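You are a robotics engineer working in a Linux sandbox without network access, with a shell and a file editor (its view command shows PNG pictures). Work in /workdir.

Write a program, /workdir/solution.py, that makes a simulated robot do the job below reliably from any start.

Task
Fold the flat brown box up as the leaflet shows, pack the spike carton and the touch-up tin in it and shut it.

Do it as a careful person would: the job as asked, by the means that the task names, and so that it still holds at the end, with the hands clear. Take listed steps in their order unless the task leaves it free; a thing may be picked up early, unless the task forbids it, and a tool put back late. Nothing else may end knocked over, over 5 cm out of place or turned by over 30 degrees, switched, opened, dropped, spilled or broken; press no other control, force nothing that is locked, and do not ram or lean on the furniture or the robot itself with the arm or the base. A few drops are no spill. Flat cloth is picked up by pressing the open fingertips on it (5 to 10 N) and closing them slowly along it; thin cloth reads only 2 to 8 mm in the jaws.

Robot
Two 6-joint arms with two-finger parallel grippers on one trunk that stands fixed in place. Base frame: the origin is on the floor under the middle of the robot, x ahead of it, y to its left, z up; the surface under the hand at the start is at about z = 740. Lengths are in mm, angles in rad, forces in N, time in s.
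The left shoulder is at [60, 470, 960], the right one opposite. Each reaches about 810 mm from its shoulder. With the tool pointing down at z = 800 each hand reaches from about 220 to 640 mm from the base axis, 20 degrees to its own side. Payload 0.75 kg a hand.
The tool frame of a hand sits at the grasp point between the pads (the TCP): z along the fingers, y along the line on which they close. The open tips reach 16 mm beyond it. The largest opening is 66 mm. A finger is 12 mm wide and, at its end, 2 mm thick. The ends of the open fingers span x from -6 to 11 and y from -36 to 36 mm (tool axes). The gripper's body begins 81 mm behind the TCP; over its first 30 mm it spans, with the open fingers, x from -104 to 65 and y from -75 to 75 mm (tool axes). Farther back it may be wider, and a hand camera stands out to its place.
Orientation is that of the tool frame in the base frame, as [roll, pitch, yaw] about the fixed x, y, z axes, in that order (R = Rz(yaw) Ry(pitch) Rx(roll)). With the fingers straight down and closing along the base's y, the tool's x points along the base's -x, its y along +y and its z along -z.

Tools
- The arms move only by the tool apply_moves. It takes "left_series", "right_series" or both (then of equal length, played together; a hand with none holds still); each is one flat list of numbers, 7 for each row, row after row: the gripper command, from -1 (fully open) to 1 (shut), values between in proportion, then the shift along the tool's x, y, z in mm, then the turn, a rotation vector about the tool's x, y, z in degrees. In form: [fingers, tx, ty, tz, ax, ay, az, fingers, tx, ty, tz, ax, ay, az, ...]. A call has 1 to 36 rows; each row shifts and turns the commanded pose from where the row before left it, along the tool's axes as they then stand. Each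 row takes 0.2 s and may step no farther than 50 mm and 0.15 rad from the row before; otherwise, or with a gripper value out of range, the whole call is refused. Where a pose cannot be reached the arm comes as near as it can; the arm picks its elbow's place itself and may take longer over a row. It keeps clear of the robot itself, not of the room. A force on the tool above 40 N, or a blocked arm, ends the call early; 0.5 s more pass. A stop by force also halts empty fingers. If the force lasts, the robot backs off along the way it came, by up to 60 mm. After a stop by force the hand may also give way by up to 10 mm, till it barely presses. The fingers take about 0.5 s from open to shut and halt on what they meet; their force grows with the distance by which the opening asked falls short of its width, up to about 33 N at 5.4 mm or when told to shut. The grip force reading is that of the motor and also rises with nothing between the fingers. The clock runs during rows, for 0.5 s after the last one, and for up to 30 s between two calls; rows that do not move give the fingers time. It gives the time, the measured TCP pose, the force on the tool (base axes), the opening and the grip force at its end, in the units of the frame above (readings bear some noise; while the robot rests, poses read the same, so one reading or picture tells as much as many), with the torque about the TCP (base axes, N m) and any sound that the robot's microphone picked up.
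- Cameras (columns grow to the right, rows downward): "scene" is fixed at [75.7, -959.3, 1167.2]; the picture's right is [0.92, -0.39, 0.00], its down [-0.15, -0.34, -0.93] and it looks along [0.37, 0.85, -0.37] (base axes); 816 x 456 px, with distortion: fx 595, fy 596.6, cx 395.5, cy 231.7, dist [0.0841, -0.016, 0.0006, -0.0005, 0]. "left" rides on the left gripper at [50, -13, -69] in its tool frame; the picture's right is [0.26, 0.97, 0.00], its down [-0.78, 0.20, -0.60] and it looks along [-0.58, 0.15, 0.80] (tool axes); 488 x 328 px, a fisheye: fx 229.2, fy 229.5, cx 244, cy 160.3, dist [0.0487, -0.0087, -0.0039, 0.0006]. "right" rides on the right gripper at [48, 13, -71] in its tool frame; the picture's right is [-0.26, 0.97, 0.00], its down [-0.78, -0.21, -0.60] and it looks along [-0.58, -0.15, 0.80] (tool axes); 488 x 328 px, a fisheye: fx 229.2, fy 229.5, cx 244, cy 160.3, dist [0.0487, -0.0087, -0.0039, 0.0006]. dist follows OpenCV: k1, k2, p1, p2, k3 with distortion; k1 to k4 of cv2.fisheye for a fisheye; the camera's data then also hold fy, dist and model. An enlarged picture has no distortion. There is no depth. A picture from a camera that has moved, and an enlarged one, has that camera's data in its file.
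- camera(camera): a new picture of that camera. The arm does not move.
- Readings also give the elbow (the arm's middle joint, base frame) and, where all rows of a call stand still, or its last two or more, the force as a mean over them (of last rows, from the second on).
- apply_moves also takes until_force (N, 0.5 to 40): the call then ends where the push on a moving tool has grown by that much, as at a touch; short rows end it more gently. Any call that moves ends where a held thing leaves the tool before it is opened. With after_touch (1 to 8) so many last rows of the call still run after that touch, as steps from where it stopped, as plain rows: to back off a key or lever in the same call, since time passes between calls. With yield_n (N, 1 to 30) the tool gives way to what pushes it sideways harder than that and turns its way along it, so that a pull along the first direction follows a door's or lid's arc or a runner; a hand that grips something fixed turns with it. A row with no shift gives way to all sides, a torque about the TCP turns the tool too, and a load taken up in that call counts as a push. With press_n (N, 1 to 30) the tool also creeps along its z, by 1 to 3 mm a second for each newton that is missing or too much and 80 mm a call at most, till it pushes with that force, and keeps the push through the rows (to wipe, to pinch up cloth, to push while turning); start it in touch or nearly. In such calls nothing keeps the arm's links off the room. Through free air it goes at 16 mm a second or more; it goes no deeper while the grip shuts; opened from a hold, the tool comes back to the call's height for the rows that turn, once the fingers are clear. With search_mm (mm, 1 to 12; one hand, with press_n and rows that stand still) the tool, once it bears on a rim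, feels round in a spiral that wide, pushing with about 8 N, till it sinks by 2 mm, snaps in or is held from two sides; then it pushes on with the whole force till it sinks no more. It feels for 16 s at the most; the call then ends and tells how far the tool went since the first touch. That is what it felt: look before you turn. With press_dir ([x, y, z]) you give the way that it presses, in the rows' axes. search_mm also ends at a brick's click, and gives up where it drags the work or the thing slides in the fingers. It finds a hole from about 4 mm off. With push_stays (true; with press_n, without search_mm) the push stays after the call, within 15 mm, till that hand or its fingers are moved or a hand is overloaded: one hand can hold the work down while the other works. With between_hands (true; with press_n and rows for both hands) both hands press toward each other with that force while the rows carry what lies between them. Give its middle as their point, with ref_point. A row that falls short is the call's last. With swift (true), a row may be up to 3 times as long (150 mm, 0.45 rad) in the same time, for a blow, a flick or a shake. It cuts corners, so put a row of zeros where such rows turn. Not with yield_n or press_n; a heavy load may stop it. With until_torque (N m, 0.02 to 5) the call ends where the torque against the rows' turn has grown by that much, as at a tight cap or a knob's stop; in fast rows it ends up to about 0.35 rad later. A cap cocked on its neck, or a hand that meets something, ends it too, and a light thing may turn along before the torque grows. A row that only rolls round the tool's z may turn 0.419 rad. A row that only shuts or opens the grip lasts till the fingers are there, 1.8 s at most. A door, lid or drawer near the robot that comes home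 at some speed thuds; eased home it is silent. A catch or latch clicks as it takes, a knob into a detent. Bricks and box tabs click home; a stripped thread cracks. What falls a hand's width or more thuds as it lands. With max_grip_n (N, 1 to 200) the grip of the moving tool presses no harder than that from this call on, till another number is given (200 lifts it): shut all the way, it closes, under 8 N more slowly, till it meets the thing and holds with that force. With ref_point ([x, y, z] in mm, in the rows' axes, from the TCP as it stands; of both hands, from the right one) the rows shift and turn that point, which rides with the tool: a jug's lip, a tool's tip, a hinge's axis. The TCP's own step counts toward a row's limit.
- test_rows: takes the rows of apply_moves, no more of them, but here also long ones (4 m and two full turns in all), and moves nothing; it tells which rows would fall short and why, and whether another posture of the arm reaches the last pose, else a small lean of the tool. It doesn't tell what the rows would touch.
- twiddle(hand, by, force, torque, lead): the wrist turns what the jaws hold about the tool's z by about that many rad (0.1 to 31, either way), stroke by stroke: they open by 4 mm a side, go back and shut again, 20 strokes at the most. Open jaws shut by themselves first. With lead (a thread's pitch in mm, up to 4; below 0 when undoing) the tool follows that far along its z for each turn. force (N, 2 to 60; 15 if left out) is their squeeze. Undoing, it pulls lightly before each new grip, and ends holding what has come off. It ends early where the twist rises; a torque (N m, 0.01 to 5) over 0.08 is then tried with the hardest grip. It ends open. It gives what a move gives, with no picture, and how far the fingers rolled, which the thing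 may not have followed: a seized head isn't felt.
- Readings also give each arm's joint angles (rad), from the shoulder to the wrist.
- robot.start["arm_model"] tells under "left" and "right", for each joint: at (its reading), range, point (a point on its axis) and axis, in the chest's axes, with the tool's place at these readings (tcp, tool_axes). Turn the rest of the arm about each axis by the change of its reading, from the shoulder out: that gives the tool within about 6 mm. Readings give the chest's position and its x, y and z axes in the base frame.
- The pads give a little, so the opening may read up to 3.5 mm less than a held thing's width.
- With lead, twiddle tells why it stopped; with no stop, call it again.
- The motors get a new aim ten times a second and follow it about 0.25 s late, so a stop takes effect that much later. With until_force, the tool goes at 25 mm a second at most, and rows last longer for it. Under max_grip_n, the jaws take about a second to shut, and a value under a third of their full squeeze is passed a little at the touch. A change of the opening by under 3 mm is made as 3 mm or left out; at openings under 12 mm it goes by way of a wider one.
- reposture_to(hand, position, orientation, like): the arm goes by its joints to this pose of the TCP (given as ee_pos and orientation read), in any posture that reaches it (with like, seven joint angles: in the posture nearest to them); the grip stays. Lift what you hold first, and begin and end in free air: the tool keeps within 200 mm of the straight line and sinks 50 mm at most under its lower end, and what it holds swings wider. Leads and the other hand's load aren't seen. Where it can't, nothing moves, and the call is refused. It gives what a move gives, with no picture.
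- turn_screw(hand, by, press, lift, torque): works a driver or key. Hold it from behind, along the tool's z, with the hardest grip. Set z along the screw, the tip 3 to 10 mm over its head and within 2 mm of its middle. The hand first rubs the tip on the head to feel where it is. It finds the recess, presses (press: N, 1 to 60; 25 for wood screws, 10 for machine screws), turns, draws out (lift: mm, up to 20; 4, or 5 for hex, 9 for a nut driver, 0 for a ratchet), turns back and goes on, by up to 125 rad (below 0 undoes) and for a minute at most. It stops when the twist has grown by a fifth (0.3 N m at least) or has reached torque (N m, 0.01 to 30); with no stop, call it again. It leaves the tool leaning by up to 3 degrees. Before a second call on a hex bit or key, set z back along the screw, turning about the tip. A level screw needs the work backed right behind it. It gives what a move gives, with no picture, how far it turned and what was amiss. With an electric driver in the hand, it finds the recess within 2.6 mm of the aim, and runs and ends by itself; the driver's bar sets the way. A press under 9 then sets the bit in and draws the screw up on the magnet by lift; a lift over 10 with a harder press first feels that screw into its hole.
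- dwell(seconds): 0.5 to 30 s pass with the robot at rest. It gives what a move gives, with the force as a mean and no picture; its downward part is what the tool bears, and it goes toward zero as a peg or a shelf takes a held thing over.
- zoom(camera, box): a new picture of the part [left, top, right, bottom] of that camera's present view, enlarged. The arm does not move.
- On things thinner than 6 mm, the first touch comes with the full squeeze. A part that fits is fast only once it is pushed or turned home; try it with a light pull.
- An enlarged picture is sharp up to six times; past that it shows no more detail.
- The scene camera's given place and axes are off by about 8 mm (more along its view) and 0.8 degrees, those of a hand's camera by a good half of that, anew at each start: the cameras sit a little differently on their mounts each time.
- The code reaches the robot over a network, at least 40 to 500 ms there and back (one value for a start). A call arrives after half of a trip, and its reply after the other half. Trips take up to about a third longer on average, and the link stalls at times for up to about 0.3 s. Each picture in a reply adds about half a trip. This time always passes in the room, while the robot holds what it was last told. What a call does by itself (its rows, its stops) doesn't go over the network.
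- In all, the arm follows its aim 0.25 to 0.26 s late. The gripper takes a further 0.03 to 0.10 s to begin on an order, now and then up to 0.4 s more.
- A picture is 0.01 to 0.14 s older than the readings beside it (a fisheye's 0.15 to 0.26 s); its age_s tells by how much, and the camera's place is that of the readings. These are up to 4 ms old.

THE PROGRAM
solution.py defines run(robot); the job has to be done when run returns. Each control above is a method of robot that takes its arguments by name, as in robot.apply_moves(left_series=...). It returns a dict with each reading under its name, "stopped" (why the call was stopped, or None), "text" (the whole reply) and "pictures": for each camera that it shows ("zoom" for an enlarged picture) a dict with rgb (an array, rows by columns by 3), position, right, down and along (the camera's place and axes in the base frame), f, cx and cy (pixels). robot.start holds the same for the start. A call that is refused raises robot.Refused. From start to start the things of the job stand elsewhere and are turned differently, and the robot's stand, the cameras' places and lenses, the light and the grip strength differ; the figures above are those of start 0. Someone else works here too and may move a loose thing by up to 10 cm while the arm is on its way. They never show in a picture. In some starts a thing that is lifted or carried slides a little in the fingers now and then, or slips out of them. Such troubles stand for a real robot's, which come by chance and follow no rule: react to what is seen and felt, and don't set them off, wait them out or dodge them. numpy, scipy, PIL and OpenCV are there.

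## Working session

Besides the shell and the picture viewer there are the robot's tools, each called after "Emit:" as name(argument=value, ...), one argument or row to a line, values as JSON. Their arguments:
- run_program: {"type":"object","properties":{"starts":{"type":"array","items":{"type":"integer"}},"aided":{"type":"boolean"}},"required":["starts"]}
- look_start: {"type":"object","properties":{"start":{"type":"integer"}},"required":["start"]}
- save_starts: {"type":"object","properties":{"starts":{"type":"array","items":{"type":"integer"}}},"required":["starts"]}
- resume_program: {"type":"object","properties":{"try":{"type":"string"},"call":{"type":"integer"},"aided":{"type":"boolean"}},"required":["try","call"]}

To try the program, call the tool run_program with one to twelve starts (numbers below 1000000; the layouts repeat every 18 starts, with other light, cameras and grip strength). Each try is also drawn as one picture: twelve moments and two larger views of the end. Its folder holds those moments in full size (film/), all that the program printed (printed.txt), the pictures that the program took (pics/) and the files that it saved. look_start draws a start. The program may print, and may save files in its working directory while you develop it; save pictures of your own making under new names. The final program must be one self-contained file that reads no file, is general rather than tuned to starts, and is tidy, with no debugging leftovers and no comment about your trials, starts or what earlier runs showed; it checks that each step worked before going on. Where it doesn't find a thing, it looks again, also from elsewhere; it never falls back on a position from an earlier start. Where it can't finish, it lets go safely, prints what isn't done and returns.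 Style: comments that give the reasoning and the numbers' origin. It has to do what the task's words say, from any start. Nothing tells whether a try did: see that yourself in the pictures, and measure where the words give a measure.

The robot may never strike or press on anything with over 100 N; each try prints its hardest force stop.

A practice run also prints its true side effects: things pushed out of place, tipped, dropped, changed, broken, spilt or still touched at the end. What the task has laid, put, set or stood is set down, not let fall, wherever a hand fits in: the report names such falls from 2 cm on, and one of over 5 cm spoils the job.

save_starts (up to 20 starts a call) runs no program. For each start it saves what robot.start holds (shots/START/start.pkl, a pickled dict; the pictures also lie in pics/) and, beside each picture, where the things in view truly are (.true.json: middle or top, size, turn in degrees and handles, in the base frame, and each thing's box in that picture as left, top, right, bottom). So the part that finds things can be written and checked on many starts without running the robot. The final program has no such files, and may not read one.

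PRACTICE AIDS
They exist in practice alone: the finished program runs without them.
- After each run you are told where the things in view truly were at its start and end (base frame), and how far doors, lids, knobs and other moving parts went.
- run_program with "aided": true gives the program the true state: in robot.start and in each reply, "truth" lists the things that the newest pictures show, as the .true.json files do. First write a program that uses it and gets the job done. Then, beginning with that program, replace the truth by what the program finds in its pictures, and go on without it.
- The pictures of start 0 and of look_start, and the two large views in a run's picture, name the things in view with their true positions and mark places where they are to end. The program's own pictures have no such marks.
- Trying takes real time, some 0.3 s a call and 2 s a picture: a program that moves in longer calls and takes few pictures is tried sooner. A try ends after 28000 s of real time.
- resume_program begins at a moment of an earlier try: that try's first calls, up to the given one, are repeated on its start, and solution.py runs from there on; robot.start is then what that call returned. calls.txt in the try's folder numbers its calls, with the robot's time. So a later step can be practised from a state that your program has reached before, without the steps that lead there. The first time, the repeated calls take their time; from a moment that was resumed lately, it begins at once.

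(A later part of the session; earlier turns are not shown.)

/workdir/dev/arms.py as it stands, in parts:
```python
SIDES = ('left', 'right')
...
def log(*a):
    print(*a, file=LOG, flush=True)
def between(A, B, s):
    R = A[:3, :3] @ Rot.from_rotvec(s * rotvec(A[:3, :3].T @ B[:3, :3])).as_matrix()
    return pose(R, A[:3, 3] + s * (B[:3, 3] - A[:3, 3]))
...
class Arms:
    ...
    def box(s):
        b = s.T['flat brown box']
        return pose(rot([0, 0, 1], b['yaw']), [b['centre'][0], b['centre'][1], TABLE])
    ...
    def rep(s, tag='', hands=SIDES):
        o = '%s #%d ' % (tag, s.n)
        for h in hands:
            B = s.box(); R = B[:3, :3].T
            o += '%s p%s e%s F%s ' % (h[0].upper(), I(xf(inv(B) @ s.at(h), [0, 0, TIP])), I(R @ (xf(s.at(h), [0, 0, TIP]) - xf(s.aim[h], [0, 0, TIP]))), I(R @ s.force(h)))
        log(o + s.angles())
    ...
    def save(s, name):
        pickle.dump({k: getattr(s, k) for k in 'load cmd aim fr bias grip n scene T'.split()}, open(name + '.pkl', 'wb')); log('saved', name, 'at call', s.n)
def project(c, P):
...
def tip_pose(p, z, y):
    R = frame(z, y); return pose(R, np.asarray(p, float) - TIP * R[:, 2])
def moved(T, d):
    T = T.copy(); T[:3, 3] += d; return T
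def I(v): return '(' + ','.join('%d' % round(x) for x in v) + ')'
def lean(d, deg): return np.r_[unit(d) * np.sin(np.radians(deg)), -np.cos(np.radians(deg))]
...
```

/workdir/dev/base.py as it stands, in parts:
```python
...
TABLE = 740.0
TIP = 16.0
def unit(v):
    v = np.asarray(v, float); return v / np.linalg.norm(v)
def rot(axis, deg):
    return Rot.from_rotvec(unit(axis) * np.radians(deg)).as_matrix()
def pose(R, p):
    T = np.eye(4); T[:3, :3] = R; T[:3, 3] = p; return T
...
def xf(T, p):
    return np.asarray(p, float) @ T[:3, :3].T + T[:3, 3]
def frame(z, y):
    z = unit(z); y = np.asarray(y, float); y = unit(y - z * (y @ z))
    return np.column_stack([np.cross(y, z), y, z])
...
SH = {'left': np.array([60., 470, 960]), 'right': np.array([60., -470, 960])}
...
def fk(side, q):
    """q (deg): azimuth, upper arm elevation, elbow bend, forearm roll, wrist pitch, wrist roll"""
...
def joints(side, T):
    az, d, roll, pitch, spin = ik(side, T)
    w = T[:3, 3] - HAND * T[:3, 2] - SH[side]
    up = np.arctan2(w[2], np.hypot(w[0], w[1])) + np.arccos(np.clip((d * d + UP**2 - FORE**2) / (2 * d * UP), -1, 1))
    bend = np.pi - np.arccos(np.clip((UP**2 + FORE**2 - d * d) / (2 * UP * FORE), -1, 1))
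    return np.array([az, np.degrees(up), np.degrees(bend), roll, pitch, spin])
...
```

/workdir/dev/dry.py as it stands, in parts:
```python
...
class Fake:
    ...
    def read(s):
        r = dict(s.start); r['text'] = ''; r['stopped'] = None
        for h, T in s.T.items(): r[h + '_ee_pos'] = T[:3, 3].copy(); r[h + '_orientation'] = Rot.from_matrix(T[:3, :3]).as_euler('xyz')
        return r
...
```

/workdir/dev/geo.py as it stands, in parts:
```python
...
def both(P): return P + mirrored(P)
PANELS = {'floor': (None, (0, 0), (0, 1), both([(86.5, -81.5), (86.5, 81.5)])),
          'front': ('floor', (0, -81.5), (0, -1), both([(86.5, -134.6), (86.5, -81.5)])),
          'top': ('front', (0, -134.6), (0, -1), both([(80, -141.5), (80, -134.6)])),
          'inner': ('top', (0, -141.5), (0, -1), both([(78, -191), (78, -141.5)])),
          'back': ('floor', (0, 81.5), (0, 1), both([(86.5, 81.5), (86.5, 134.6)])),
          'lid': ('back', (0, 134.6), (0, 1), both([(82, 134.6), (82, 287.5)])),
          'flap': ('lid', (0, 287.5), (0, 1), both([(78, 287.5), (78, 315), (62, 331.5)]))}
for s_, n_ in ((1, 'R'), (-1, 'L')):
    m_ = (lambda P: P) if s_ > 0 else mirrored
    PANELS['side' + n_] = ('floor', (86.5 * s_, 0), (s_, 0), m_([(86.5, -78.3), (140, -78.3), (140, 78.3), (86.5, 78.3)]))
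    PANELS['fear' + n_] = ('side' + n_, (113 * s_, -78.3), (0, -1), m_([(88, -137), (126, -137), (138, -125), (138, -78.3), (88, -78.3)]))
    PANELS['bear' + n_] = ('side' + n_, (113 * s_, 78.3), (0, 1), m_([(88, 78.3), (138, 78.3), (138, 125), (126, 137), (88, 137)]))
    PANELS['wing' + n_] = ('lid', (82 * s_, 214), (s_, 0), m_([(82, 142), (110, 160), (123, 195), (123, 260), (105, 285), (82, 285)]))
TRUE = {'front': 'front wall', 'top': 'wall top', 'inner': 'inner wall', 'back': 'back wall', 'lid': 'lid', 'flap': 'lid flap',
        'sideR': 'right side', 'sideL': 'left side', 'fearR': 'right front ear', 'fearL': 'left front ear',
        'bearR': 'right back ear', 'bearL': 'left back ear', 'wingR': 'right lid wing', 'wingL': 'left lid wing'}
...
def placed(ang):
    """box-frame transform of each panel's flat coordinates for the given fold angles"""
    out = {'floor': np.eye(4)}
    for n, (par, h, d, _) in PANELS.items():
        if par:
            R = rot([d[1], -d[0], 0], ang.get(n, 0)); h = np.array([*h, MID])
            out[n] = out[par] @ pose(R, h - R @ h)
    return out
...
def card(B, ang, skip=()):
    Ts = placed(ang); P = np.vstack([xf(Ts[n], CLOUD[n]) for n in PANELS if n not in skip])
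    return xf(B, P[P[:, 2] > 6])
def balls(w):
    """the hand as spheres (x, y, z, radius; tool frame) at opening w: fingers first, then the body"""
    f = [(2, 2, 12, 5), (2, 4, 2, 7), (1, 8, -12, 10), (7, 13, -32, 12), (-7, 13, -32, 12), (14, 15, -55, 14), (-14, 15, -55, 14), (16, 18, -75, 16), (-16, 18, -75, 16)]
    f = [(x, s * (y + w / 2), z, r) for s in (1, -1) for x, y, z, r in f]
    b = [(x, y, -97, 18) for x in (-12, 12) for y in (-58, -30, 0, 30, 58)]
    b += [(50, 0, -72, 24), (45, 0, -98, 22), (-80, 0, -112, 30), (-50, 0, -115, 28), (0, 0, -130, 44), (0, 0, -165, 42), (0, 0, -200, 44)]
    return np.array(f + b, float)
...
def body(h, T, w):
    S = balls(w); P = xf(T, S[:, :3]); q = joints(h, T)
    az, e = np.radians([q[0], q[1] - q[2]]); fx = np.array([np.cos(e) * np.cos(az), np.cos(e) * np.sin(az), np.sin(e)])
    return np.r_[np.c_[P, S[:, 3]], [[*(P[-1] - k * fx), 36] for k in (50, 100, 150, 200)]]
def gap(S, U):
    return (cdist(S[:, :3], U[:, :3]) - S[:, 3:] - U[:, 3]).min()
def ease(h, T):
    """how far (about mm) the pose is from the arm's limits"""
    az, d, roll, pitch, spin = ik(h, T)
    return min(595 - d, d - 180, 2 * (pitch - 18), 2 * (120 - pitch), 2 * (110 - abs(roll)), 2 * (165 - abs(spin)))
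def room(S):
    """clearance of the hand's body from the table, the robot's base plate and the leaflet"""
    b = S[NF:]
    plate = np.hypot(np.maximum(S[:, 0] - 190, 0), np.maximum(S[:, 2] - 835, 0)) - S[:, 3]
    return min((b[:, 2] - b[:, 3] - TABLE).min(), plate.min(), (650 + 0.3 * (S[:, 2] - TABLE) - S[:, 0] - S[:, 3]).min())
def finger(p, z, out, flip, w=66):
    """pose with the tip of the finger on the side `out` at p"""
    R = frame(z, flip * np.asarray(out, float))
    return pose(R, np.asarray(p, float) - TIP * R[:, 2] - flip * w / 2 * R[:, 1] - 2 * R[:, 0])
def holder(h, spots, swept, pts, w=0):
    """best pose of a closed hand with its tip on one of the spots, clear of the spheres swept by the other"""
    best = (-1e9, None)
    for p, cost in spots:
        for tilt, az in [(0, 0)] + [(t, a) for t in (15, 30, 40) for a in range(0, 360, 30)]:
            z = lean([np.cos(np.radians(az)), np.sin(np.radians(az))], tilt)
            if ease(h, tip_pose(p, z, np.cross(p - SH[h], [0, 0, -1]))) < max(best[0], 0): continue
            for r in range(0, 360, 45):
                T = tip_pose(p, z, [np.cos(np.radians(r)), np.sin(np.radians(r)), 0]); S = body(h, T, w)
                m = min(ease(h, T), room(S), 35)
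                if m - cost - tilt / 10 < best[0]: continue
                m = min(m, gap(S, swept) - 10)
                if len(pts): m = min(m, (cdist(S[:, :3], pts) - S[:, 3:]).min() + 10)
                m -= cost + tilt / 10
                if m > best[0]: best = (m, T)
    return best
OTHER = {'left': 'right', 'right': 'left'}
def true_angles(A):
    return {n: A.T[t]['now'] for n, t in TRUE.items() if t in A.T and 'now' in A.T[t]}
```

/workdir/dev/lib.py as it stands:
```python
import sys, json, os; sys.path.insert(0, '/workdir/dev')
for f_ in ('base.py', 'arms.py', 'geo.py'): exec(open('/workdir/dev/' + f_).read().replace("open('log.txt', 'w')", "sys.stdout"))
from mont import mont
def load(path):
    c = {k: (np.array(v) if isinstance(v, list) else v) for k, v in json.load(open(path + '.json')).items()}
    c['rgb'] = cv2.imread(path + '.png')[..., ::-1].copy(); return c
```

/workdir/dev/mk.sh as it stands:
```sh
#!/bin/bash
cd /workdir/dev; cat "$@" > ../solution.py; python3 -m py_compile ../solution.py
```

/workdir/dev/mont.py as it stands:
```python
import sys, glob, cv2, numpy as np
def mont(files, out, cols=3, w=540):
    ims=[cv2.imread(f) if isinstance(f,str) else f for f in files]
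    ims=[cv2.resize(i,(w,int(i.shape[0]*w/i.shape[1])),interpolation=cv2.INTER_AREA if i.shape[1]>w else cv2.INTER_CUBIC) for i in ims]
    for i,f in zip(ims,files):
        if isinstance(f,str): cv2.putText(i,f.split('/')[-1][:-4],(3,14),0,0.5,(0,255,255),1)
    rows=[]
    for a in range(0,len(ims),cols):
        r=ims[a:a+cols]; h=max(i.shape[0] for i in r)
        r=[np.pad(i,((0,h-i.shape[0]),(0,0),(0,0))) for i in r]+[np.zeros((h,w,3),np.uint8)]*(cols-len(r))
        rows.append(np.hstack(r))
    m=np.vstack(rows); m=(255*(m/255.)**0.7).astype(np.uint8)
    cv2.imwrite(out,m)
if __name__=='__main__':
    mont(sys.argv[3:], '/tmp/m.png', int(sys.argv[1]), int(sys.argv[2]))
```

View /tmp/m2.png

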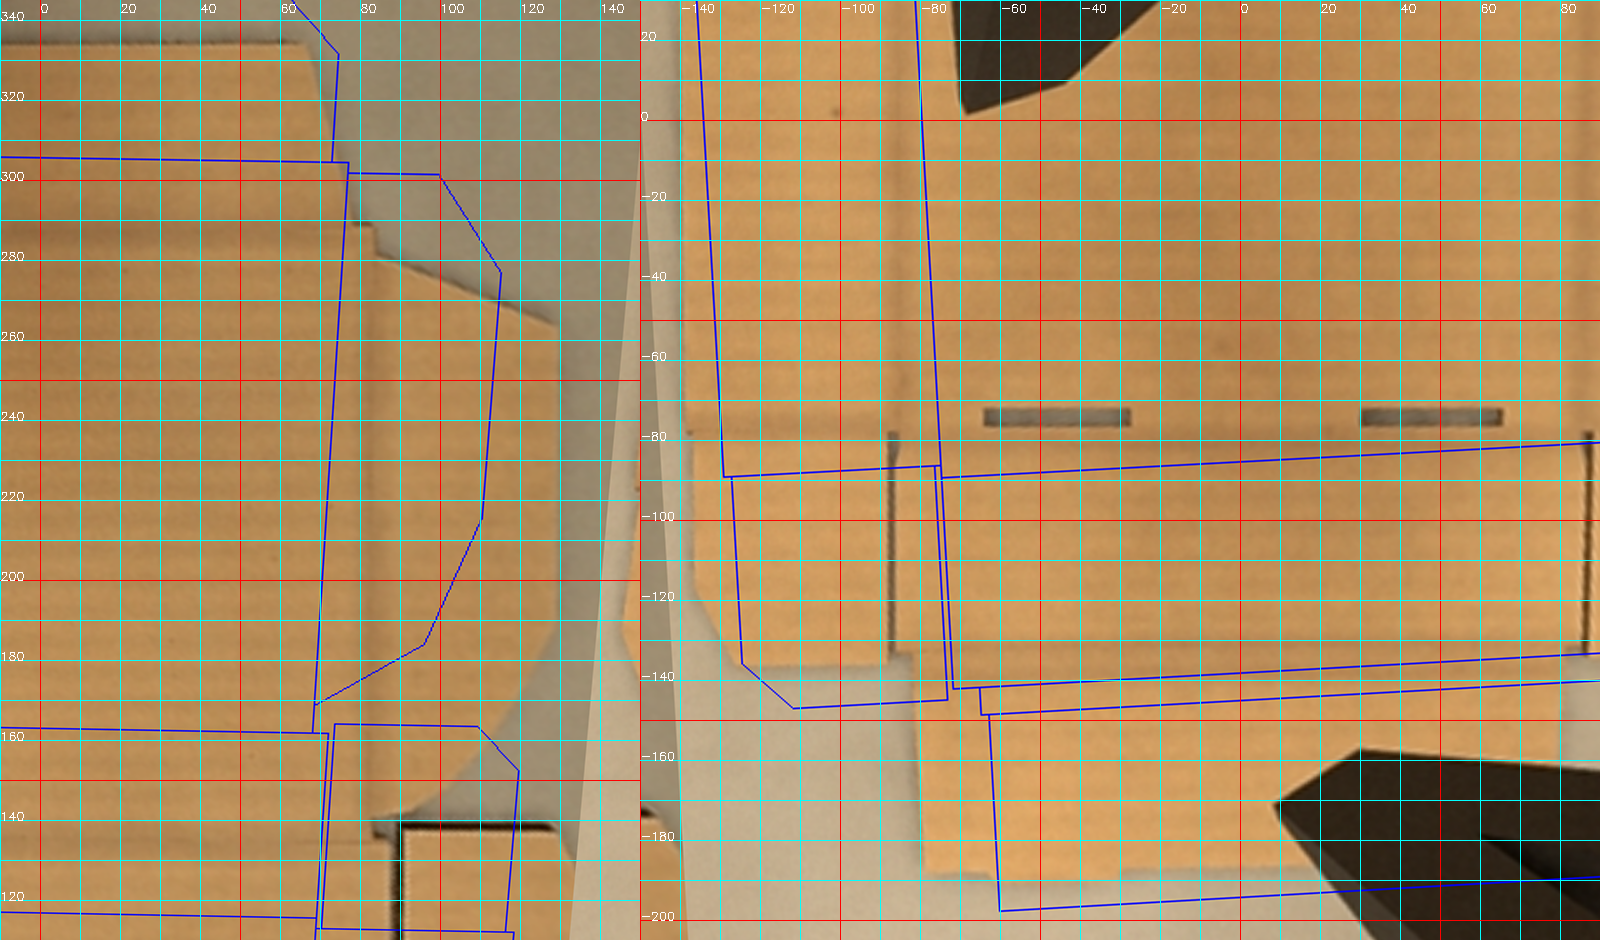

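```bash
cd /workdir/dev
python3 - <<'E'
s=open('geo.py').read()
a=s.index("PANELS = "); b=s.index("TRUE = ")
s=s[:a]+'''PANELS = {'floor': (None, (0, 0), (0, 1), both([(86.5, -81.5), (86.5, 81.5)])),
          'front': ('floor', (0, -81.5), (0, -1), both([(86.5, -134.6), (86.5, -81.5)])),
          'top': ('front', (0, -134.6), (0, -1), both([(81.5, -141.5), (81.5, -134.6)])),
          'inner': ('top', (0, -141.5), (0, -1), both([(79.5, -189), (81.5, -141.5)])),
          'back': ('floor', (0, 81.5), (0, 1), both([(86.5, 81.5), (86.5, 134.6)])),
          'lid': ('back', (0, 134.6), (0, 1), both([(82.5, 134.6), (82.5, 287.5)])),
          'flap': ('lid', (0, 287.5), (0, 1), both([(78, 287.5), (66, 333.5)]))}
for s_, n_ in ((1, 'R'), (-1, 'L')):
    m_ = (lambda P: P) if s_ > 0 else mirrored
    PANELS['side' + n_] = ('floor', (86.5 * s_, 0), (s_, 0), m_([(86.5, -78.3), (139.5, -78.3), (139.5, 78.3), (86.5, 78.3)]))
    PANELS['fear' + n_] = ('side' + n_, (113 * s_, -78.3), (0, -1), m_([(89, -136.5), (127, -136.5), (137, -118), (137, -78.3), (89, -78.3)]))
    PANELS['bear' + n_] = ('side' + n_, (113 * s_, 78.3), (0, 1), m_([(89, 78.3), (137, 78.3), (137, 118), (127, 136.5), (89, 136.5)]))
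    PANELS['wing' + n_] = ('lid', (82 * s_, 227), (s_, 0), m_([(82, 141), (92, 142), (104, 151), (114, 163), (128.5, 190), (128.5, 264), (82, 281)]))
'''+s[b:]
s=s[:s.index("def holder(")]+s[s.index("OTHER = "):]
open('geo.py','w').write(s)
E
cat > job.py <<'E'
UPV = np.array([0, 0, 1.])
def rise(T, dz): return moved(T, [0, 0, dz])
def jaws(w): return 1 - 2 * w / 66
def width(g): return 33 * (1 - g)
def cs(deg): return np.cos(np.radians(deg)), np.sin(np.radians(deg))
class Trouble(Exception): pass
def clear(S, pts):
    return (cdist(S[:, :3], pts) - S[:, 3:]).min() if len(pts) else 99.0
LEANS = [(0, 0)] + [(t, a) for t in (12, 24, 36) for a in range(0, 360, 30)]
def poker(h, tips, swept=None, pts=(), floor=-1e9, leans=LEANS, skip=0):
    """best fixed orientation for a shut hand whose tip has to visit these points"""
    best = (floor, None); tips = np.array(tips, float)
    for tilt, az in leans:
        z = lean(cs(az), tilt); plain = frame(z, np.cross(tips[0] - SH[h], -UPV))
        if min(ease(h, pose(plain, p - TIP * z)) for p in tips) - tilt / 8 < best[0]: continue
        for r in range(0, 360, 30):
            R = plain @ rot(UPV, r); Ts = [pose(R, p - TIP * z) for p in tips]; cost = tilt / 8 + min(r, 360 - r) / 90
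            m = min(min(ease(h, T) for T in Ts), 35)
            if m - cost < best[0]: continue
            S = [body(h, T, 0) for T in Ts]; m = min(m, min(room(k) for k in S))
            if swept is not None and m - cost > best[0]: m = min(m, gap(np.vstack(S), swept) - 10)
            if m - cost > best[0]: m = min(m, clear(np.vstack([k[skip:] for k in S]), pts) + 12)
            if m - cost > best[0]: best = (m - cost, R)
    return best
class Job:
    def __init__(s, robot, state=None):
        s.A = Arms(robot, state); s.look()
    def look(s):
        s.B = s.A.box(); s.ang = true_angles(s.A)
    def at(s, x, y, z=0): return xf(s.B, [x, y, z])
    def tip(s, h): return xf(s.A.at(h), [0, 0, TIP])
    def err(s, h): return s.tip(h) - xf(s.A.aim[h], [0, 0, TIP])
    def go(s, **kw):
        why = s.A.go(**kw)
        if why: raise Trouble(why)
    # ---- planning
    def pair(s, options, spots, pts):
        """options: (cost, key poses with openings, anything). Picks hand, option and the other hand's hold."""
        ranked = []
        for cost, keys, what in options:
            for h in SIDES:
                m = min(min(ease(h, T) for T, w in keys), 35)
                if m < -10: continue
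                S = [body(h, T, w) for T, w in keys]
                ranked.append((min(m, min(room(k) for k in S)) - cost, h, np.vstack(S), what))
        ranked.sort(key=lambda c: -c[0]); best = (-15, None)
        for m, h, S, what in ranked[:12]:
            if m <= best[0]: break
            for cost, p in spots(what):
                k, R = poker(OTHER[h], [p], S, pts, best[0] + cost)
                if R is not None and min(m, k - cost) > best[0]: best = (min(m, k - cost), (h, what, pose(R, p - TIP * R[:, 2])))
        return best
    def free(s, path, pts):
        """least clearance along a list of {hand: pose} moved through in joint space"""
        worst = 99; w = {h: width(s.A.grip[h]) for h in SIDES}
        for a, b in zip(path, path[1:]):
            Q = {h: (joints(h, a[h]), joints(h, b[h])) for h in SIDES}
            for t in np.linspace(0, 1, 9)[1:]:
                S = {h: body(h, fk(h, Q[h][0] + t * (Q[h][1] - Q[h][0])), w[h]) for h in SIDES}
                worst = min(worst, gap(*S.values()) - 5, *[min(room(k), clear(k, pts), k[0, 2] - TABLE - 30) for h, k in S.items() if a[h] is not b[h]])
        return worst
    def park(s, h, high=150):
        y = 330 if h == 'left' else -330
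        return tip_pose([370, y, TABLE + high], lean([1, 0], 5), [-y + SH[h][1], 310, 0])
    def travel(s, goal, grips={}):
        """lifts the hands, swings them over their goals and lowers them onto these"""
        A = s.A; pts = card(s.B, s.ang); top = max(pts[:, 2].max() if len(pts) else 0, TABLE + 25) + 30
        over = lambda T: rise(T, max(0, top + TIP + 14 - T[2, 3]))
        a = {h: over(A.aim[h]) if h in goal else A.aim[h] for h in SIDES}; b = {h: over(goal[h]) if h in goal else a[h] for h in SIDES}
        s.go(**{h: a[h] for h in goal}, push={h: [0, 0, 0] for h in goal}, step=20)
        A.grip.update(grips)
        P = {h: over(s.park(h)) if h in goal else a[h] for h in SIDES}; mix = lambda l, r: {'left': l['left'], 'right': r['right']}
        ways = [[a, b], [a, mix(b, a), b], [a, mix(a, b), b], [a, mix(P, a), mix(P, b), b], [a, mix(a, P), mix(b, P), b], [a, P, b]]
        best = (-1e9, None)
        for way in ways:
            m = s.free(way, pts)
            if m > best[0]: best = (m, way)
            if m > 8: break
        if best[0] < 5: log('   tight travel %.0f' % best[0])
        s.go(**{h: [w[h] for w in best[1][1:]] for h in goal}, swing=True, step=40)
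        s.go(**goal, step=20, learn=True)
    def touch(s, goal):
        """lowers the hands till they rest on something; returns how far above its goal each one rests"""
        found = {}; dz = {h: 5 for h in goal}
        while len(found) < len(goal):
            s.go(**{h: rise(goal[h], dz[h]) for h in goal if h not in found}, step=4)
            for h in goal:
                if h in found: continue
                e = s.err(h)[2]
                if e > 3: found[h] = dz[h] + e
                elif dz[h] < -16: raise Trouble('felt no table')
                else: dz[h] -= 5
        return found
    # ---- steps
    def across(s, name, u, side, flip):
        """poses of an open hand whose outer finger works across the crease of this panel"""
        par, H, d, _ = PANELS[name]; d = np.array([*d, 0.]); F = s.B @ placed(s.ang)[par]
        F = pose(s.B[:3, :3], [*xf(F, [*H, 0])[:2], TABLE]); a = np.cross(d, UPV)
        def L(out, z, tilt=16, w=66):
            Rs = rot(d, side)
            return F @ finger(u * a + out * d + [0, 0, z], Rs @ lean(-d[:2], tilt), d, flip, w)
        L.d = F[:3, :3] @ d; L.spot = lambda back, aside=0: xf(F, (u + aside) * a - back * d + [0, 0, 3]); L.name = (u, side, flip)
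        return L
    def plan_fold(s, name):
        R = DEPTH[name[:4]]; options = []
        for u in (-20, 0, 20):
            for side in (-24, -12, 0, 12, 24):
                for flip in (1, -1):
                    L = s.across(name, u, side, flip)
                    options.append((abs(side) / 5, [(L(R + 14, 0), 66), (L(0.6 * R, 0.8 * R), 66), (L(-10, 0.8 * R), 45), (L(-0.7 * R, 0.3 * R, w=25), 25)], L))
        pts = np.vstack([card(s.B, {**s.ang, name: t}) for t in (90, 135)])
        return s.pair(options, lambda L: [(0, L.spot(100)), (2, L.spot(130)), (1, L.spot(80))], pts)
    def grab_edge(s, h, L, R, Hd, F, down):
        """holder down, the worker's outer finger slid along the table onto the edge; returns L shifted to that touch"""
        o = OTHER[h]; A = s.A
        s.travel({h: L(R + 14, 18), o: rise(Hd, 18)}, {h: -1, o: 1})
        z = s.touch({h: L(R + 14, 0), o: Hd})
        s.go(**{o: rise(Hd, z[o]), h: L(R + 14, z[h] + 4)}, push={o: -down * UPV}, step=4, hold=1)
        s.go(**{h: [L(R + 12, z[h] - 2), L(R - 5, z[h] - 2)]}, push={h: -5 * L.d}, step=3)
        e = s.err(h); off = (e @ L.d - 5) * L.d + (z[h] + 0) * UPV
        A.rep('edge z%s off%.0f' % (I(z.values()), e @ L.d - 5))
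        M = lambda *a, **k: moved(L(*a, **k), off)
        s.go(**{h: M(R, -1), o: A.aim[o]}, push={h: -F * L.d, o: -down * UPV + 0.4 * F * L.d}, step=1.5, hold=1)
        return M
    def fold(s, name, F=16, top=140):
        A = s.A; R = DEPTH[name[:4]]; m, plan = s.plan_fold(name)
        if not plan: raise Trouble('no reach for ' + name)
        h, L, Hd = plan; o = OTHER[h]; d = L.d; log('== fold', name, 'margin %.0f' % m, h, L.name)
        M = s.grab_edge(h, L, R, Hd, F, 18); A.rep('push')
        arc = lambda t, r, lead=0, **k: M(r * cs(t)[0], r * cs(t)[1] + lead, **k)
        c, n = cs(35)
        s.go(**{h: [arc(t, R - 1, 7) for t in (6, 12, 18, 26, 36, 48)]}, push={h: -F * (c * d + n * UPV) + 0.3 * F * (c * UPV - n * d)}, hold=3); A.rep('lifted', [h])
        s.go(**{h: arc(50, R + 2, 4), o: A.aim[o]}, push={h: -2 * d, o: -18 * UPV}, step=2)
        s.go(**{h: [M(R + 14, 30), M(R + 10, 6)]}, push={h: [0, 0, 0]}, step=10); A.rep('set', [h])
        if A.T[TRUE[name]]['now'] < 12: raise Trouble('slipped')
        r = R - 14
        s.go(**{h: [arc(t, r) for t in range(15, 76, 10)]}, push={h: -4 * d}, step=10)
        c, n = cs(top - 10); ws = [(t, float(np.interp(t, [85, 125], [66, 25]))) for t in range(85, top + 1, 10)]
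        s.go(**{h: [(arc(t, r, w=w), jaws(w)) for t, w in ws]}, push={h: 7 * (c * UPV - n * d)}, step=10, hold=16); A.rep('over', [h])
        s.go(**{h: [(arc(t, r, w=w), jaws(w)) for t, w in ws[::-1]] + [M(22, r + 4)]}, push={h: [0, 0, 0]}, step=10); A.rep('rest', [])
        s.look()
    def plan_ear(s, name):
        sx = 1 if name[-1] == 'R' else -1; sy = -1 if name[0] == 'f' else 1
        x0 = 86.5 + 50 * cs(s.ang['side' + name[-1]])[0]
        tip = lambda t, r=38: s.at(sx * (x0 - r * cs(t)[1]), sy * (78.3 + r * cs(t)[0]), 28)
        keys = [tip(-38), tip(30), tip(115)]; pts = card(s.B, s.ang, skip=[name]); best = (-15, None)
        for h in SIDES:
            options = []
            for tilt, az in LEANS[:25]:
                m, R = poker(h, keys, leans=[(tilt, az)], floor=0)
                if R is not None: options.append((tilt / 6, [(pose(R, p - TIP * R[:, 2]), 0) for p in keys], R))
            got = s.pair(options, lambda R: [(0, s.at(-sx * 30, -sy * 30, 3)), (1, s.at(sx * 30, -sy * 40, 3))], pts)
            if got[0] > best[0]: best = got
        return best + (tip,)
    def hold(s, o, Hd, N):
        z = s.touch({o: Hd}); s.go(**{o: rise(Hd, z[o])}, push={o: -N * UPV}, hold=1)
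    def ear(s, name):
        A = s.A; m, plan, tip = s.plan_ear(name)
        if not plan: raise Trouble('no reach for ' + name)
        h, R, Hd = plan; o = OTHER[h]; log('== ear', name, 'margin %.0f' % m, h, R[:, 2])
        P = lambda t: pose(R, tip(t) - TIP * R[:, 2])
        s.travel({h: P(-38), o: rise(Hd, 18)}, {h: 1, o: 1}); s.hold(o, Hd, 10)
        s.go(**{h: [P(t) for t in range(-25, 116, 14)]}, push={h: 2.5 * unit(tip(125) - tip(115))}, step=10, hold=15); A.rep('over', [h])
        s.go(**{h: [P(t) for t in range(100, 30, -15)]}, push={h: [0, 0, 0]}, step=10); A.rep('rest', [])
        s.look()
    def slide(s, to, spots):
        """presses on the blank with one hand (shifts it) or both (turns it too) and takes it to the pose `to`"""
        A = s.A; Bs = [between(s.B, to, t) for t in (0, 0.5, 1)]; pts = card(s.B, s.ang); best = (-15, None)
        for choice in spots:
            got = {}; m = 99; S = None
            for h, p in choice.items():
                tips = [xf(B, [*p, 3]) for B in Bs]; k, R = poker(h, tips, S, floor=best[0])
                if R is None: break
                m = min(m, k); got[h] = (p, R); S = np.vstack([body(h, pose(R, t - TIP * R[:, 2]), 0) for t in tips]) if len(choice) == 1 else None
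            else:
                if m > best[0]: best = (m, got)
        if not best[1]: raise Trouble('cannot slide')
        got = best[1]; log('== slide', I(to[:2, 3]), 'margin %.0f' % best[0], {h: g[0] for h, g in got.items()})
        P = lambda h, B: pose(got[h][1], xf(B, [*got[h][0], 3]) - TIP * got[h][1][:, 2])
        s.travel({h: rise(P(h, s.B), 18) if h in got else s.park(h) for h in SIDES}, {h: 1 for h in got})
        z = s.touch({h: P(h, s.B) for h in got})
        s.go(**{h: rise(P(h, s.B), z[h]) for h in got}, push={h: -7 * UPV for h in got})
        way = lambda h: P(h, to)[:3, 3] - P(h, s.B)[:3, 3]
        s.go(**{h: [rise(P(h, between(s.B, to, t)), z[h]) for t in np.linspace(0, 1, 6)[1:]] for h in got}, push={h: -8 * UPV + 2.5 * unit(way(h) + 1e-6) for h in got}, step=12)
        s.go(**{h: A.aim[h] for h in got}, push={h: -6 * UPV for h in got})
        s.go(**{h: rise(A.aim[h], 25) for h in got}, push={h: [0, 0, 0] for h in got}, step=8); A.rep('slid', [])
        s.look()
DEPTH = {'side': 53, 'wing': 46.5, 'flap': 46}
def box_pose(x, y, yaw): return pose(rot(UPV, yaw), [x, y, TABLE])
E
cat > /tmp/map.py <<'E'
exec(open('/workdir/dev/lib.py').read()); exec(open('/workdir/dev/job.py').read())
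J=Job.__new__(Job)
import time
for x in (360,400):
  for y in (-120,-80,-40,0,40,80):
    J.B=box_pose(x,y,0); o='%d %d: '%(x,y); t=time.time()
    J.ang={}
    for n in ('sideR','sideL'):
        m,p=J.plan_fold(n); o+='%s %.0f %s | '%(n,m,p and p[0][0])
    J.ang={'sideR':80,'sideL':80}
    for n in ('fearR','fearL','bearR','bearL'):
        m,p,_=J.plan_ear(n); o+='%s %.0f %s | '%(n,m,p and p[0][0])
    print(o,'%.0fs'%(time.time()-t),flush=True)
E
python3 /tmp/map.py
```

```text
360 -120: sideR 19 r | sideL -15 None | fearR 31 r | fearL 27 r | bearR 31 l | bearL 28 l |  5s
360 -80: sideR 18 r | sideL -15 None | fearR 31 r | fearL 26 r | bearR 31 l | bearL 30 l |  5s
360 -40: sideR 12 r | sideL -15 None | fearR 32 r | fearL 29 r | bearR 31 l | bearL 29 l |  8s
360 0: sideR -11 l | sideL -15 None | fearR 31 r | fearL 28 r | bearR 31 l | bearL 28 l |  10s
360 40: sideR 12 l | sideL -15 None | fearR 31 r | fearL 29 r | bearR 32 l | bearL 29 l |  9s
360 80: sideR 18 l | sideL -15 None | fearR 31 r | fearL 30 r | bearR 31 l | bearL 26 l |  6s
400 -120: sideR 15 r | sideL -11 r | fearR 31 r | fearL 30 r | bearR 11 l | bearL 32 l |  3s
400 -80: sideR -2 r | sideL -11 r | fearR 31 r | fearL 30 r | bearR 31 l | bearL 31 l |  4s
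400 -40: sideR -15 None | sideL -11 r | fearR 31 r | fearL 30 r | bearR 31 l | bearL 31 l |  6s
400 0: sideR -15 None | sideL -11 r | fearR 31 r | fearL 29 r | bearR 31 l | bearL 29 l |  8s
400 40: sideR -15 None | sideL -11 r | fearR 31 r | fearL 31 r | bearR 31 l | bearL 28 l |  6s
400 80: sideR -2 l | sideL -11 r | fearR 31 r | fearL 31 r | bearR 31 l | bearL 26 l |  5s
```

```bash
cd /workdir/dev; cat > /tmp/p.py <<'E'
exec(open('/workdir/dev/lib.py').read())
ims=[]
for i in (7,14,0,15):
    c=pickle.load(open(f'../shots/{i}/start.pkl','rb'))['pictures']['scene']; im=(255*(c['rgb'][...,::-1]/255.)**0.75).astype(np.uint8).copy()
    for x,z,col in ((180,740,(0,255,0)),(180,833,(0,0,255)),(140,833,(255,255,0))):
        P=np.array([[x,y,z] for y in np.linspace(-560,400,30)]); P=P[(P-c['position'])@c['along']>200]
        cv2.polylines(im,[project(c,P).astype(np.int32)],False,col,1)
    ims.append(im)
mont(ims,'/tmp/m.png',2,816)
E
python3 /tmp/p.py
```

```text
(no output)
```

View /tmp/m.png

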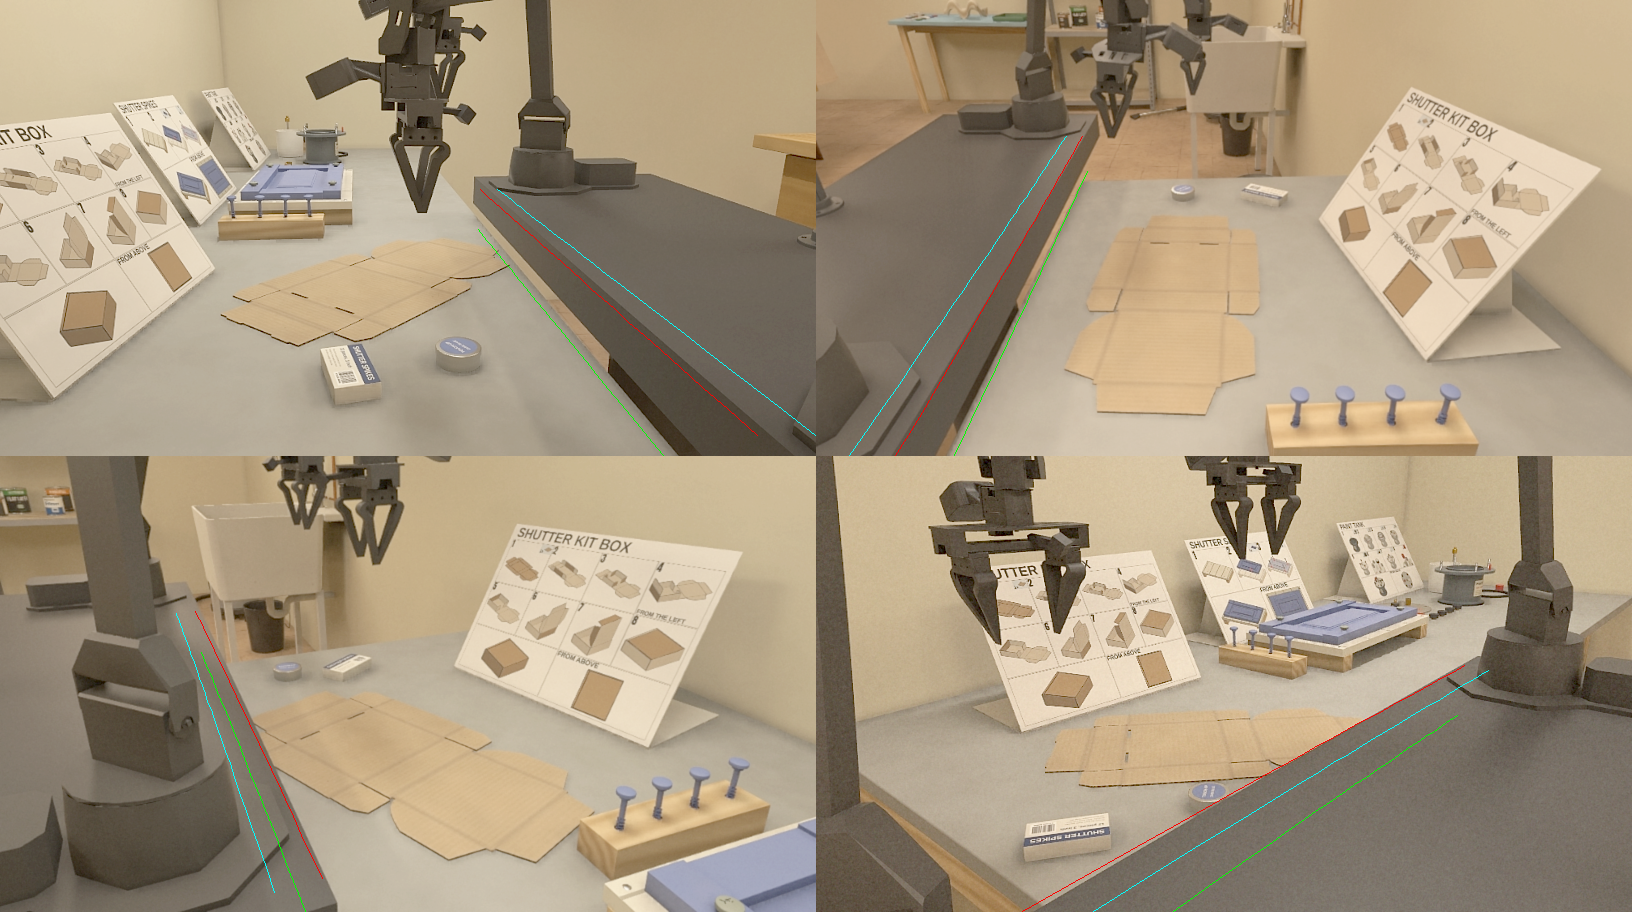

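```bash
cd /workdir/dev; sed -i 's/S\[:, 0\] - 190, 0)/S[:, 0] - 177, 0)/; s/(50, 0, -72, 24), (45, 0, -98, 22)/(56, 0, -74, 24), (40, 0, -100, 22)/' geo.py
cat > /tmp/map.py <<'E'
exec(open('/workdir/dev/lib.py').read()); exec(open('/workdir/dev/job.py').read())
J=Job.__new__(Job); J.ang={}
for yaw in map(int,sys.argv[1:]):
  print('yaw',yaw)
  for x in (370,400,430):
    o='%d: '%x
    for y in (-160,-120,-80,-40,0):
        J.B=box_pose(x,y,yaw); o+='  y%d '%y
        for n in ('sideR','sideL'):
            m,p=J.plan_fold(n); o+='%.0f%s '%(m,p[0][0] if p else '-')
    print(o,flush=True)
E
(python3 /tmp/map.py 0 -15 > /tmp/a.txt & python3 /tmp/map.py -30 15 > /tmp/b.txt; wait; cat /tmp/a.txt /tmp/b.txt)
```

```text
yaw 0
370:   y-160 20r -15-   y-120 28r -15-   y-80 24r -15-   y-40 3r -15-   y0 -15- -15- 
400:   y-160 17r -8l   y-120 15r -6r   y-80 -2r -2l   y-40 -15- -2l   y0 -15- -2r 
430:   y-160 -4r -3l   y-120 -12r 18l   y-80 -15- 21l   y-40 -15- 21l   y0 -15- 9r 
yaw -15
370:   y-160 26r -15l   y-120 28r -11l   y-80 25r -11l   y-40 25r -11l   y0 22r -11l 
400:   y-160 24r 12l   y-120 28r 10l   y-80 25r 10l   y-40 27r 10l   y0 9r 7r 
430:   y-160 13r 4l   y-120 25r -15-   y-80 21r 27l   y-40 4r 26l   y0 -15- 12l 
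yaw -30
370:   y-160 28r 11l   y-120 26r 8l   y-80 22r 8l   y-40 22r 3l   y0 22r 1l 
400:   y-160 23r 12l   y-120 28r 28l   y-80 22r 22l   y-40 22r 25l   y0 21r 20l 
430:   y-160 15r -15-   y-120 28r 16l   y-80 24r 27l   y-40 22r 22l   y0 21r 24l 
yaw 15
370:   y-160 14r -15-   y-120 -0r -11r   y-80 -15- -11r   y-40 10l -11l   y0 22l -11l 
400:   y-160 -13r -15-   y-120 -15- -3r   y-80 -15- 6r   y-40 -14l 6r   y0 9l 7l 
430:   y-160 -15- -15r   y-120 -15- 10l   y-80 -15- 16l   y-40 -15- 14l   y0 -15- 12r 
```

```bash
cd /workdir/dev; python3 - <<'E'
s=open('job.py').read()
s=s.replace("    def slide(s, to, spots):",'''    def plan_front(s):
        options = []
        for u in (-18, 0, 18):
            for side in (-24, -12, 0, 12, 24):
                for flip in (1, -1):
                    L = s.across('front', u, side, flip)
                    keys = [(121, 0, 16, 66), (60, 70, 16, 66), (0, 82, 10, 20), (-16, 57, -6, 0), (38, 63, -6, 54), (3, 44, 10, 39), (2, 20, 0, 10)]
                    options.append((abs(side) / 4, [(L(*k), k[3]) for k in keys], L))
        pts = card(s.B, {**s.ang, 'front': 90})
        return s.pair(options, lambda L: [(0, L.spot(95)), (1, L.spot(95, 30)), (1, L.spot(95, -30))], pts)
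    def front(s):
        A = s.A; m, plan = s.plan_front()
        if not plan: raise Trouble('no reach for the front wall')
        h, L, Hd = plan; o = OTHER[h]; d = L.d; log('== front', 'margin %.0f' % m, h, L.name)
        M = s.grab_edge(h, L, 107, Hd, 6, 18); A.rep('push')
        K = lambda *keys: [(M(*k), jaws(k[3])) for k in keys]
        s.go(**{h: [M(x - 1, z + 6) for x, z in ((106, 10), (104, 22), (101, 31), (97, 40), (88, 55), (80, 66), (68, 76))]}, push={h: -4 * d - 1.5 * UPV}, hold=10); A.rep('lifted', [h])
        s.go(**{h: [M(90, 70), M(120, 50), M(116, 10)], o: A.aim[o]}, push={h: [0, 0, 0], o: -18 * UPV}, step=12); A.rep('set', [h])
        s.go(**{h: [M(*k) for k in ((92, 14), (72, 34), (50, 58), (25, 74))]}, push={h: -2 * d}, step=10); A.rep('up', [h])
        A.save('s3')
        s.go(**{h: K((10, 80, 14, 40), (-2, 82, 10, 16), (-14, 76, 4, 0), (-20, 66, -2, 0), (-18, 56, -6, 0))}, push={h: -1.5 * d - 3 * UPV}, step=6, hold=12); A.rep('over', [h])
        look(A, s.at(0, -60, 40), 110)
        s.go(**{h: K((9, 59, -6, 27), (36, 62, -6, 54), (32, 45, 10, 51))}, step=6, hold=2); A.rep('fork', [h])
        s.go(**{h: K((17, 44, 10, 45), (3, 44, 10, 39))}, push={h: -3 * d - 3 * UPV}, step=5, hold=2); A.rep('upright', [h])
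        look(A, s.at(0, -60, 40), 110)
        s.go(**{h: K((2, 34, 5, 34), (2, 25, 0, 24))}, step=4, hold=2); A.rep('down', [h])
        s.go(**{h: [(M(2, 20, 0, 10), jaws(10)), 1]}, step=3, hold=6); A.rep('shut %.1f' % A.r[h + '_gripper_width'], [h])
        look(A, s.at(0, -60, 40), 110)
        s.go(**{h: [jaws(40)]}, push={h: [0, 0, 0]}, hold=3); A.rep('open', [h])
        s.look()
    def slide(s, to, spots):''')
open('job.py','w').write(s)
E
cat > /tmp/map.py <<'E'
exec(open('/workdir/dev/lib.py').read()); exec(open('/workdir/dev/job.py').read())
J=Job.__new__(Job); J.ang={'sideR':80,'sideL':80,'fearR':75,'fearL':75,'bearR':75,'bearL':75}
for yaw in map(int,sys.argv[1:]):
  print('yaw',yaw)
  for x in (370,405,440):
    o='%d: '%x
    for y in (-150,-110,-70,-30,10,50):
        J.B=box_pose(x,y,yaw); o+='  y%d '%y
        m,p=J.plan_front(); o+='%.0f%s '%(m,p[0][0] if p else '-')
    print(o,flush=True)
E
(python3 /tmp/map.py -25 0 > /tmp/a.txt & python3 /tmp/map.py 155 180 > /tmp/b.txt; wait; cat /tmp/a.txt /tmp/b.txt)
```

```text
yaw -25
370:   y-150 12r   y-110 14r   y-70 15r   y-30 14r   y10 14r   y50 13r 
405:   y-150 13r   y-110 15r   y-70 16r   y-30 14r   y10 13r   y50 14r 
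440:   y-150 10r   y-110 15r   y-70 14r   y-30 13r   y10 12r   y50 -1r 
yaw 0
370:   y-150 14r   y-110 15r   y-70 14r   y-30 12r   y10 10r   y50 11r 
405:   y-150 10r   y-110 14r   y-70 14r   y-30 11r   y10 12r   y50 13r 
440:   y-150 7r   y-110 13r   y-70 13r   y-30 12r   y10 11r   y50 10r 
yaw 155
370:   y-150 2l   y-110 7l   y-70 12l   y-30 12l   y10 14l   y50 13l 
405:   y-150 -13l   y-110 8l   y-70 12l   y-30 12l   y10 12l   y50 13l 
440:   y-150 -15-   y-110 5l   y-70 14l   y-30 15l   y10 13l   y50 12l 
yaw 180
370:   y-150 -15-   y-110 -0l   y-70 12l   y-30 10l   y10 11l   y50 14l 
405:   y-150 -15-   y-110 -8l   y-70 9l   y-30 12l   y10 11l   y50 13l 
440:   y-150 -15-   y-110 -14l   y-70 1l   y-30 11l   y10 12l   y50 11l 
```

```bash
cd /workdir/dev; cat > e17.py <<'E'
def station(J):
    yaw = np.degrees(np.arctan2(J.B[1, 0], J.B[0, 0]))
    return box_pose(405, -65, -25 if abs(yaw) < 90 else 155)
def turn_spots(J):
    a, b = ('right', 'left') if J.B[1, 1] > 0 else ('left', 'right')
    return [{a: (0, y), b: (0, y + k)} for y in (-110, -50, 0) for k in (220, 270)]
def run(robot):
    J = Job(robot); A = J.A
    J.slide(station(J), turn_spots(J))
    for n in ('sideR', 'sideL'): J.fold(n)
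    A.save('s1')
    for n in ('bearR', 'bearL', 'fearR', 'fearL'): J.ear(n)
    look(A, J.at(0, 0, 30), 130)
    A.save('s2')
    J.front()
E
./mk.sh base.py arms.py geo.py job.py e17.py
```

```text
(no output)
```

Emit:
run_program(
  starts=[3],
  aided=true,
)

```text
start 3: the program crashed; ended at 72 s after 37 calls; force stops 0; side effects: kit box is still touched; picture: runs/023_start3/film.png
truly, at the start (base frame, mm): flat brown box middle [442.0, 9.0, 742.0], turned -164.0 degrees; spike carton middle [620.0, 271.0, 750.0], turned 24.0 degrees; flat brown box inside top [442.0, 8.0, 743.0], turned -164.0 degrees; touch-up tin middle [347.0, 264.0, 750.0], turned 120.0 degrees; flat brown box right side middle [333.0, -23.0, 742.0], turned to -0.0 degrees (shut 90.0, open 0.0); flat brown box right front ear middle [303.0, 81.0, 742.0], turned to -0.0 degrees (shut 90.0, open 0.0); flat brown box right back ear middle [364.0, -126.0, 742.0], turned to -0.0 degrees (shut 90.0, open 0.0); flat brown box inner wall middle [395.0, 170.0, 742.0], turned to 0.0 degrees (shut 90.0, open 0.0); flat brown box wall top middle [403.0, 142.0, 742.0], turned to -0.0 degrees (shut 90.0, open 0.0); flat brown box front wall middle [411.0, 113.0, 742.0], turned to 0.0 degrees (shut 90.0, open 0.0); flat brown box back wall middle [473.0, -94.0, 742.0], turned to -0.1 degrees (shut 90.0, open 0.0); flat brown box right lid wing middle [404.0, -225.0, 741.0], turned to -0.0 degrees (shut 90.0, open 0.0); flat brown box left front ear middle [520.0, 144.0, 742.0], turned to -0.0 degrees (shut 90.0, open 0.0); flat brown box left side middle [551.0, 41.0, 742.0], turned to -0.0 degrees (shut 90.0, open 0.0); flat brown box lid middle [502.0, -193.0,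 741.0], turned to 0.1 degrees (shut 90.0, open 0.0); flat brown box left back ear middle [581.0, -62.0, 742.0], turned to -0.0 degrees (shut 90.0, open 0.0)
truly, at the end (base frame, mm): flat brown box middle [421.0, -77.0, 741.0], turned 160.0 degrees; spike carton middle [620.0, 271.0, 750.0], turned 24.0 degrees; flat brown box inside top [420.0, -79.0, 743.0], turned 160.0 degrees; touch-up tin middle [347.0, 264.0, 750.0], turned 120.0 degrees; flat brown box left side middle [527.0, -117.0, 742.0], turned to 0.0 degrees (shut 90.0, open 0.0); flat brown box right side middle [333.0, -44.0, 767.0], turned to 74.6 degrees (shut 90.0, open 0.0); flat brown box front wall middle [459.0, 24.0, 742.0], turned to 0.0 degrees (shut 90.0, open 0.0); flat brown box right front ear middle [371.0, 56.0, 767.0], turned to -0.3 degrees (shut 90.0, open 0.0); flat brown box left front ear middle [565.0, -16.0, 742.0], turned to 0.3 degrees (shut 90.0, open 0.0); flat brown box left back ear middle [489.0, -217.0, 742.0], turned to 0.4 degrees (shut 90.0, open 0.0); flat brown box back wall middle [383.0, -179.0, 741.0], turned to 0.0 degrees (shut 90.0, open 0.0); flat brown box right back ear middle [296.0, -145.0, 767.0], turned to -0.2 degrees (shut 90.0, open 0.0); flat brown box wall top middle [469.0, 52.0, 742.0], turned to 0.6 degrees (shut 90.0, open 0.0); flat brown box inner wall middle [480.0, 80.0, 742.0], turned to 0.0 degrees (shut 90.0, open 0.0); flat brown box left lid wing middle [442.0, -314.0, 742.0], turned to 0.1 degrees (shut 90.0, open 0.0); flat brown box lid middle [347.0, -275.0, 742.0], turned to -0.0 degrees (shut 90.0, open 0.0)
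truly, parts that move: flat brown box right side turns from 90 (shut) to 0 (open) degrees: -0 at the start, -0 to 133.1 on the way, 74.6 at the end; flat brown box right front ear turns from 90 (shut) to 0 (open) degrees: -0 at the start, -0.3 to 0.2 on the way, -0.3 at the end; flat brown box right back ear turns from 90 (shut) to 0 (open) degrees: -0 at the start, -0.2 to 0.1 on the way, -0.2 at the end; flat brown box inner wall turns from 90 (shut) to 0 (open) degrees: 0 at the start, 0 to 0 on the way, 0 at the end; flat brown box wall top turns from 90 (shut) to 0 (open) degrees: -0 at the start, -0 to 1.1 on the way, 0.6 at the end; flat brown box front wall turns from 90 (shut) to 0 (open) degrees: 0 at the start, -0.1 to 0.4 on the way, 0 at the end; flat brown box back wall turns from 90 (shut) to 0 (open) degrees: -0.1 at the start, -0.1 to -0 on the way, 0 at the end; flat brown box right lid wing turns from 90 (shut) to 0 (open) degrees: -0 at the start, -0 to 0.2 on the way, 0.2 at the end
Traceback (most recent call last):
  File "solution.py", line 484, in run
    for n in ('sideR', 'sideL'): J.fold(n)
                                 ~~~~~~^^^
  File "solution.py", line 387, in fold
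    s.go(**{h: [arc(t, R - 1, 7) for t in (6, 12, 18, 26, 36, 48)]}, push={h: -F * (c * d + n * UPV) + 0.3 * F * (c * UPV - n * d)}, hold=3); A.rep('lifted', [h])
    ~~~~^^^^^^^^^^^^^^^^^^^^^^^^^^^^^^^^^^^^^^^^^^^^^^^^^^^^^^^^^^^^^^^^^^^^^^^^^^^^^^^^^^^^^^^^^^^^^^^^^^^^^^^^^^^^^^^^^^^^^^^^^^^^^^^^^^^^
  File "solution.py", line 290, in go
    if why: raise Trouble(why)
            ^^^^^^^^^^^^^^^^^^
<run_path>.Trouble: stopped in row 3 (right hand): the arm was blocked (hand on something outside); the commanded pose is now the measured one
```

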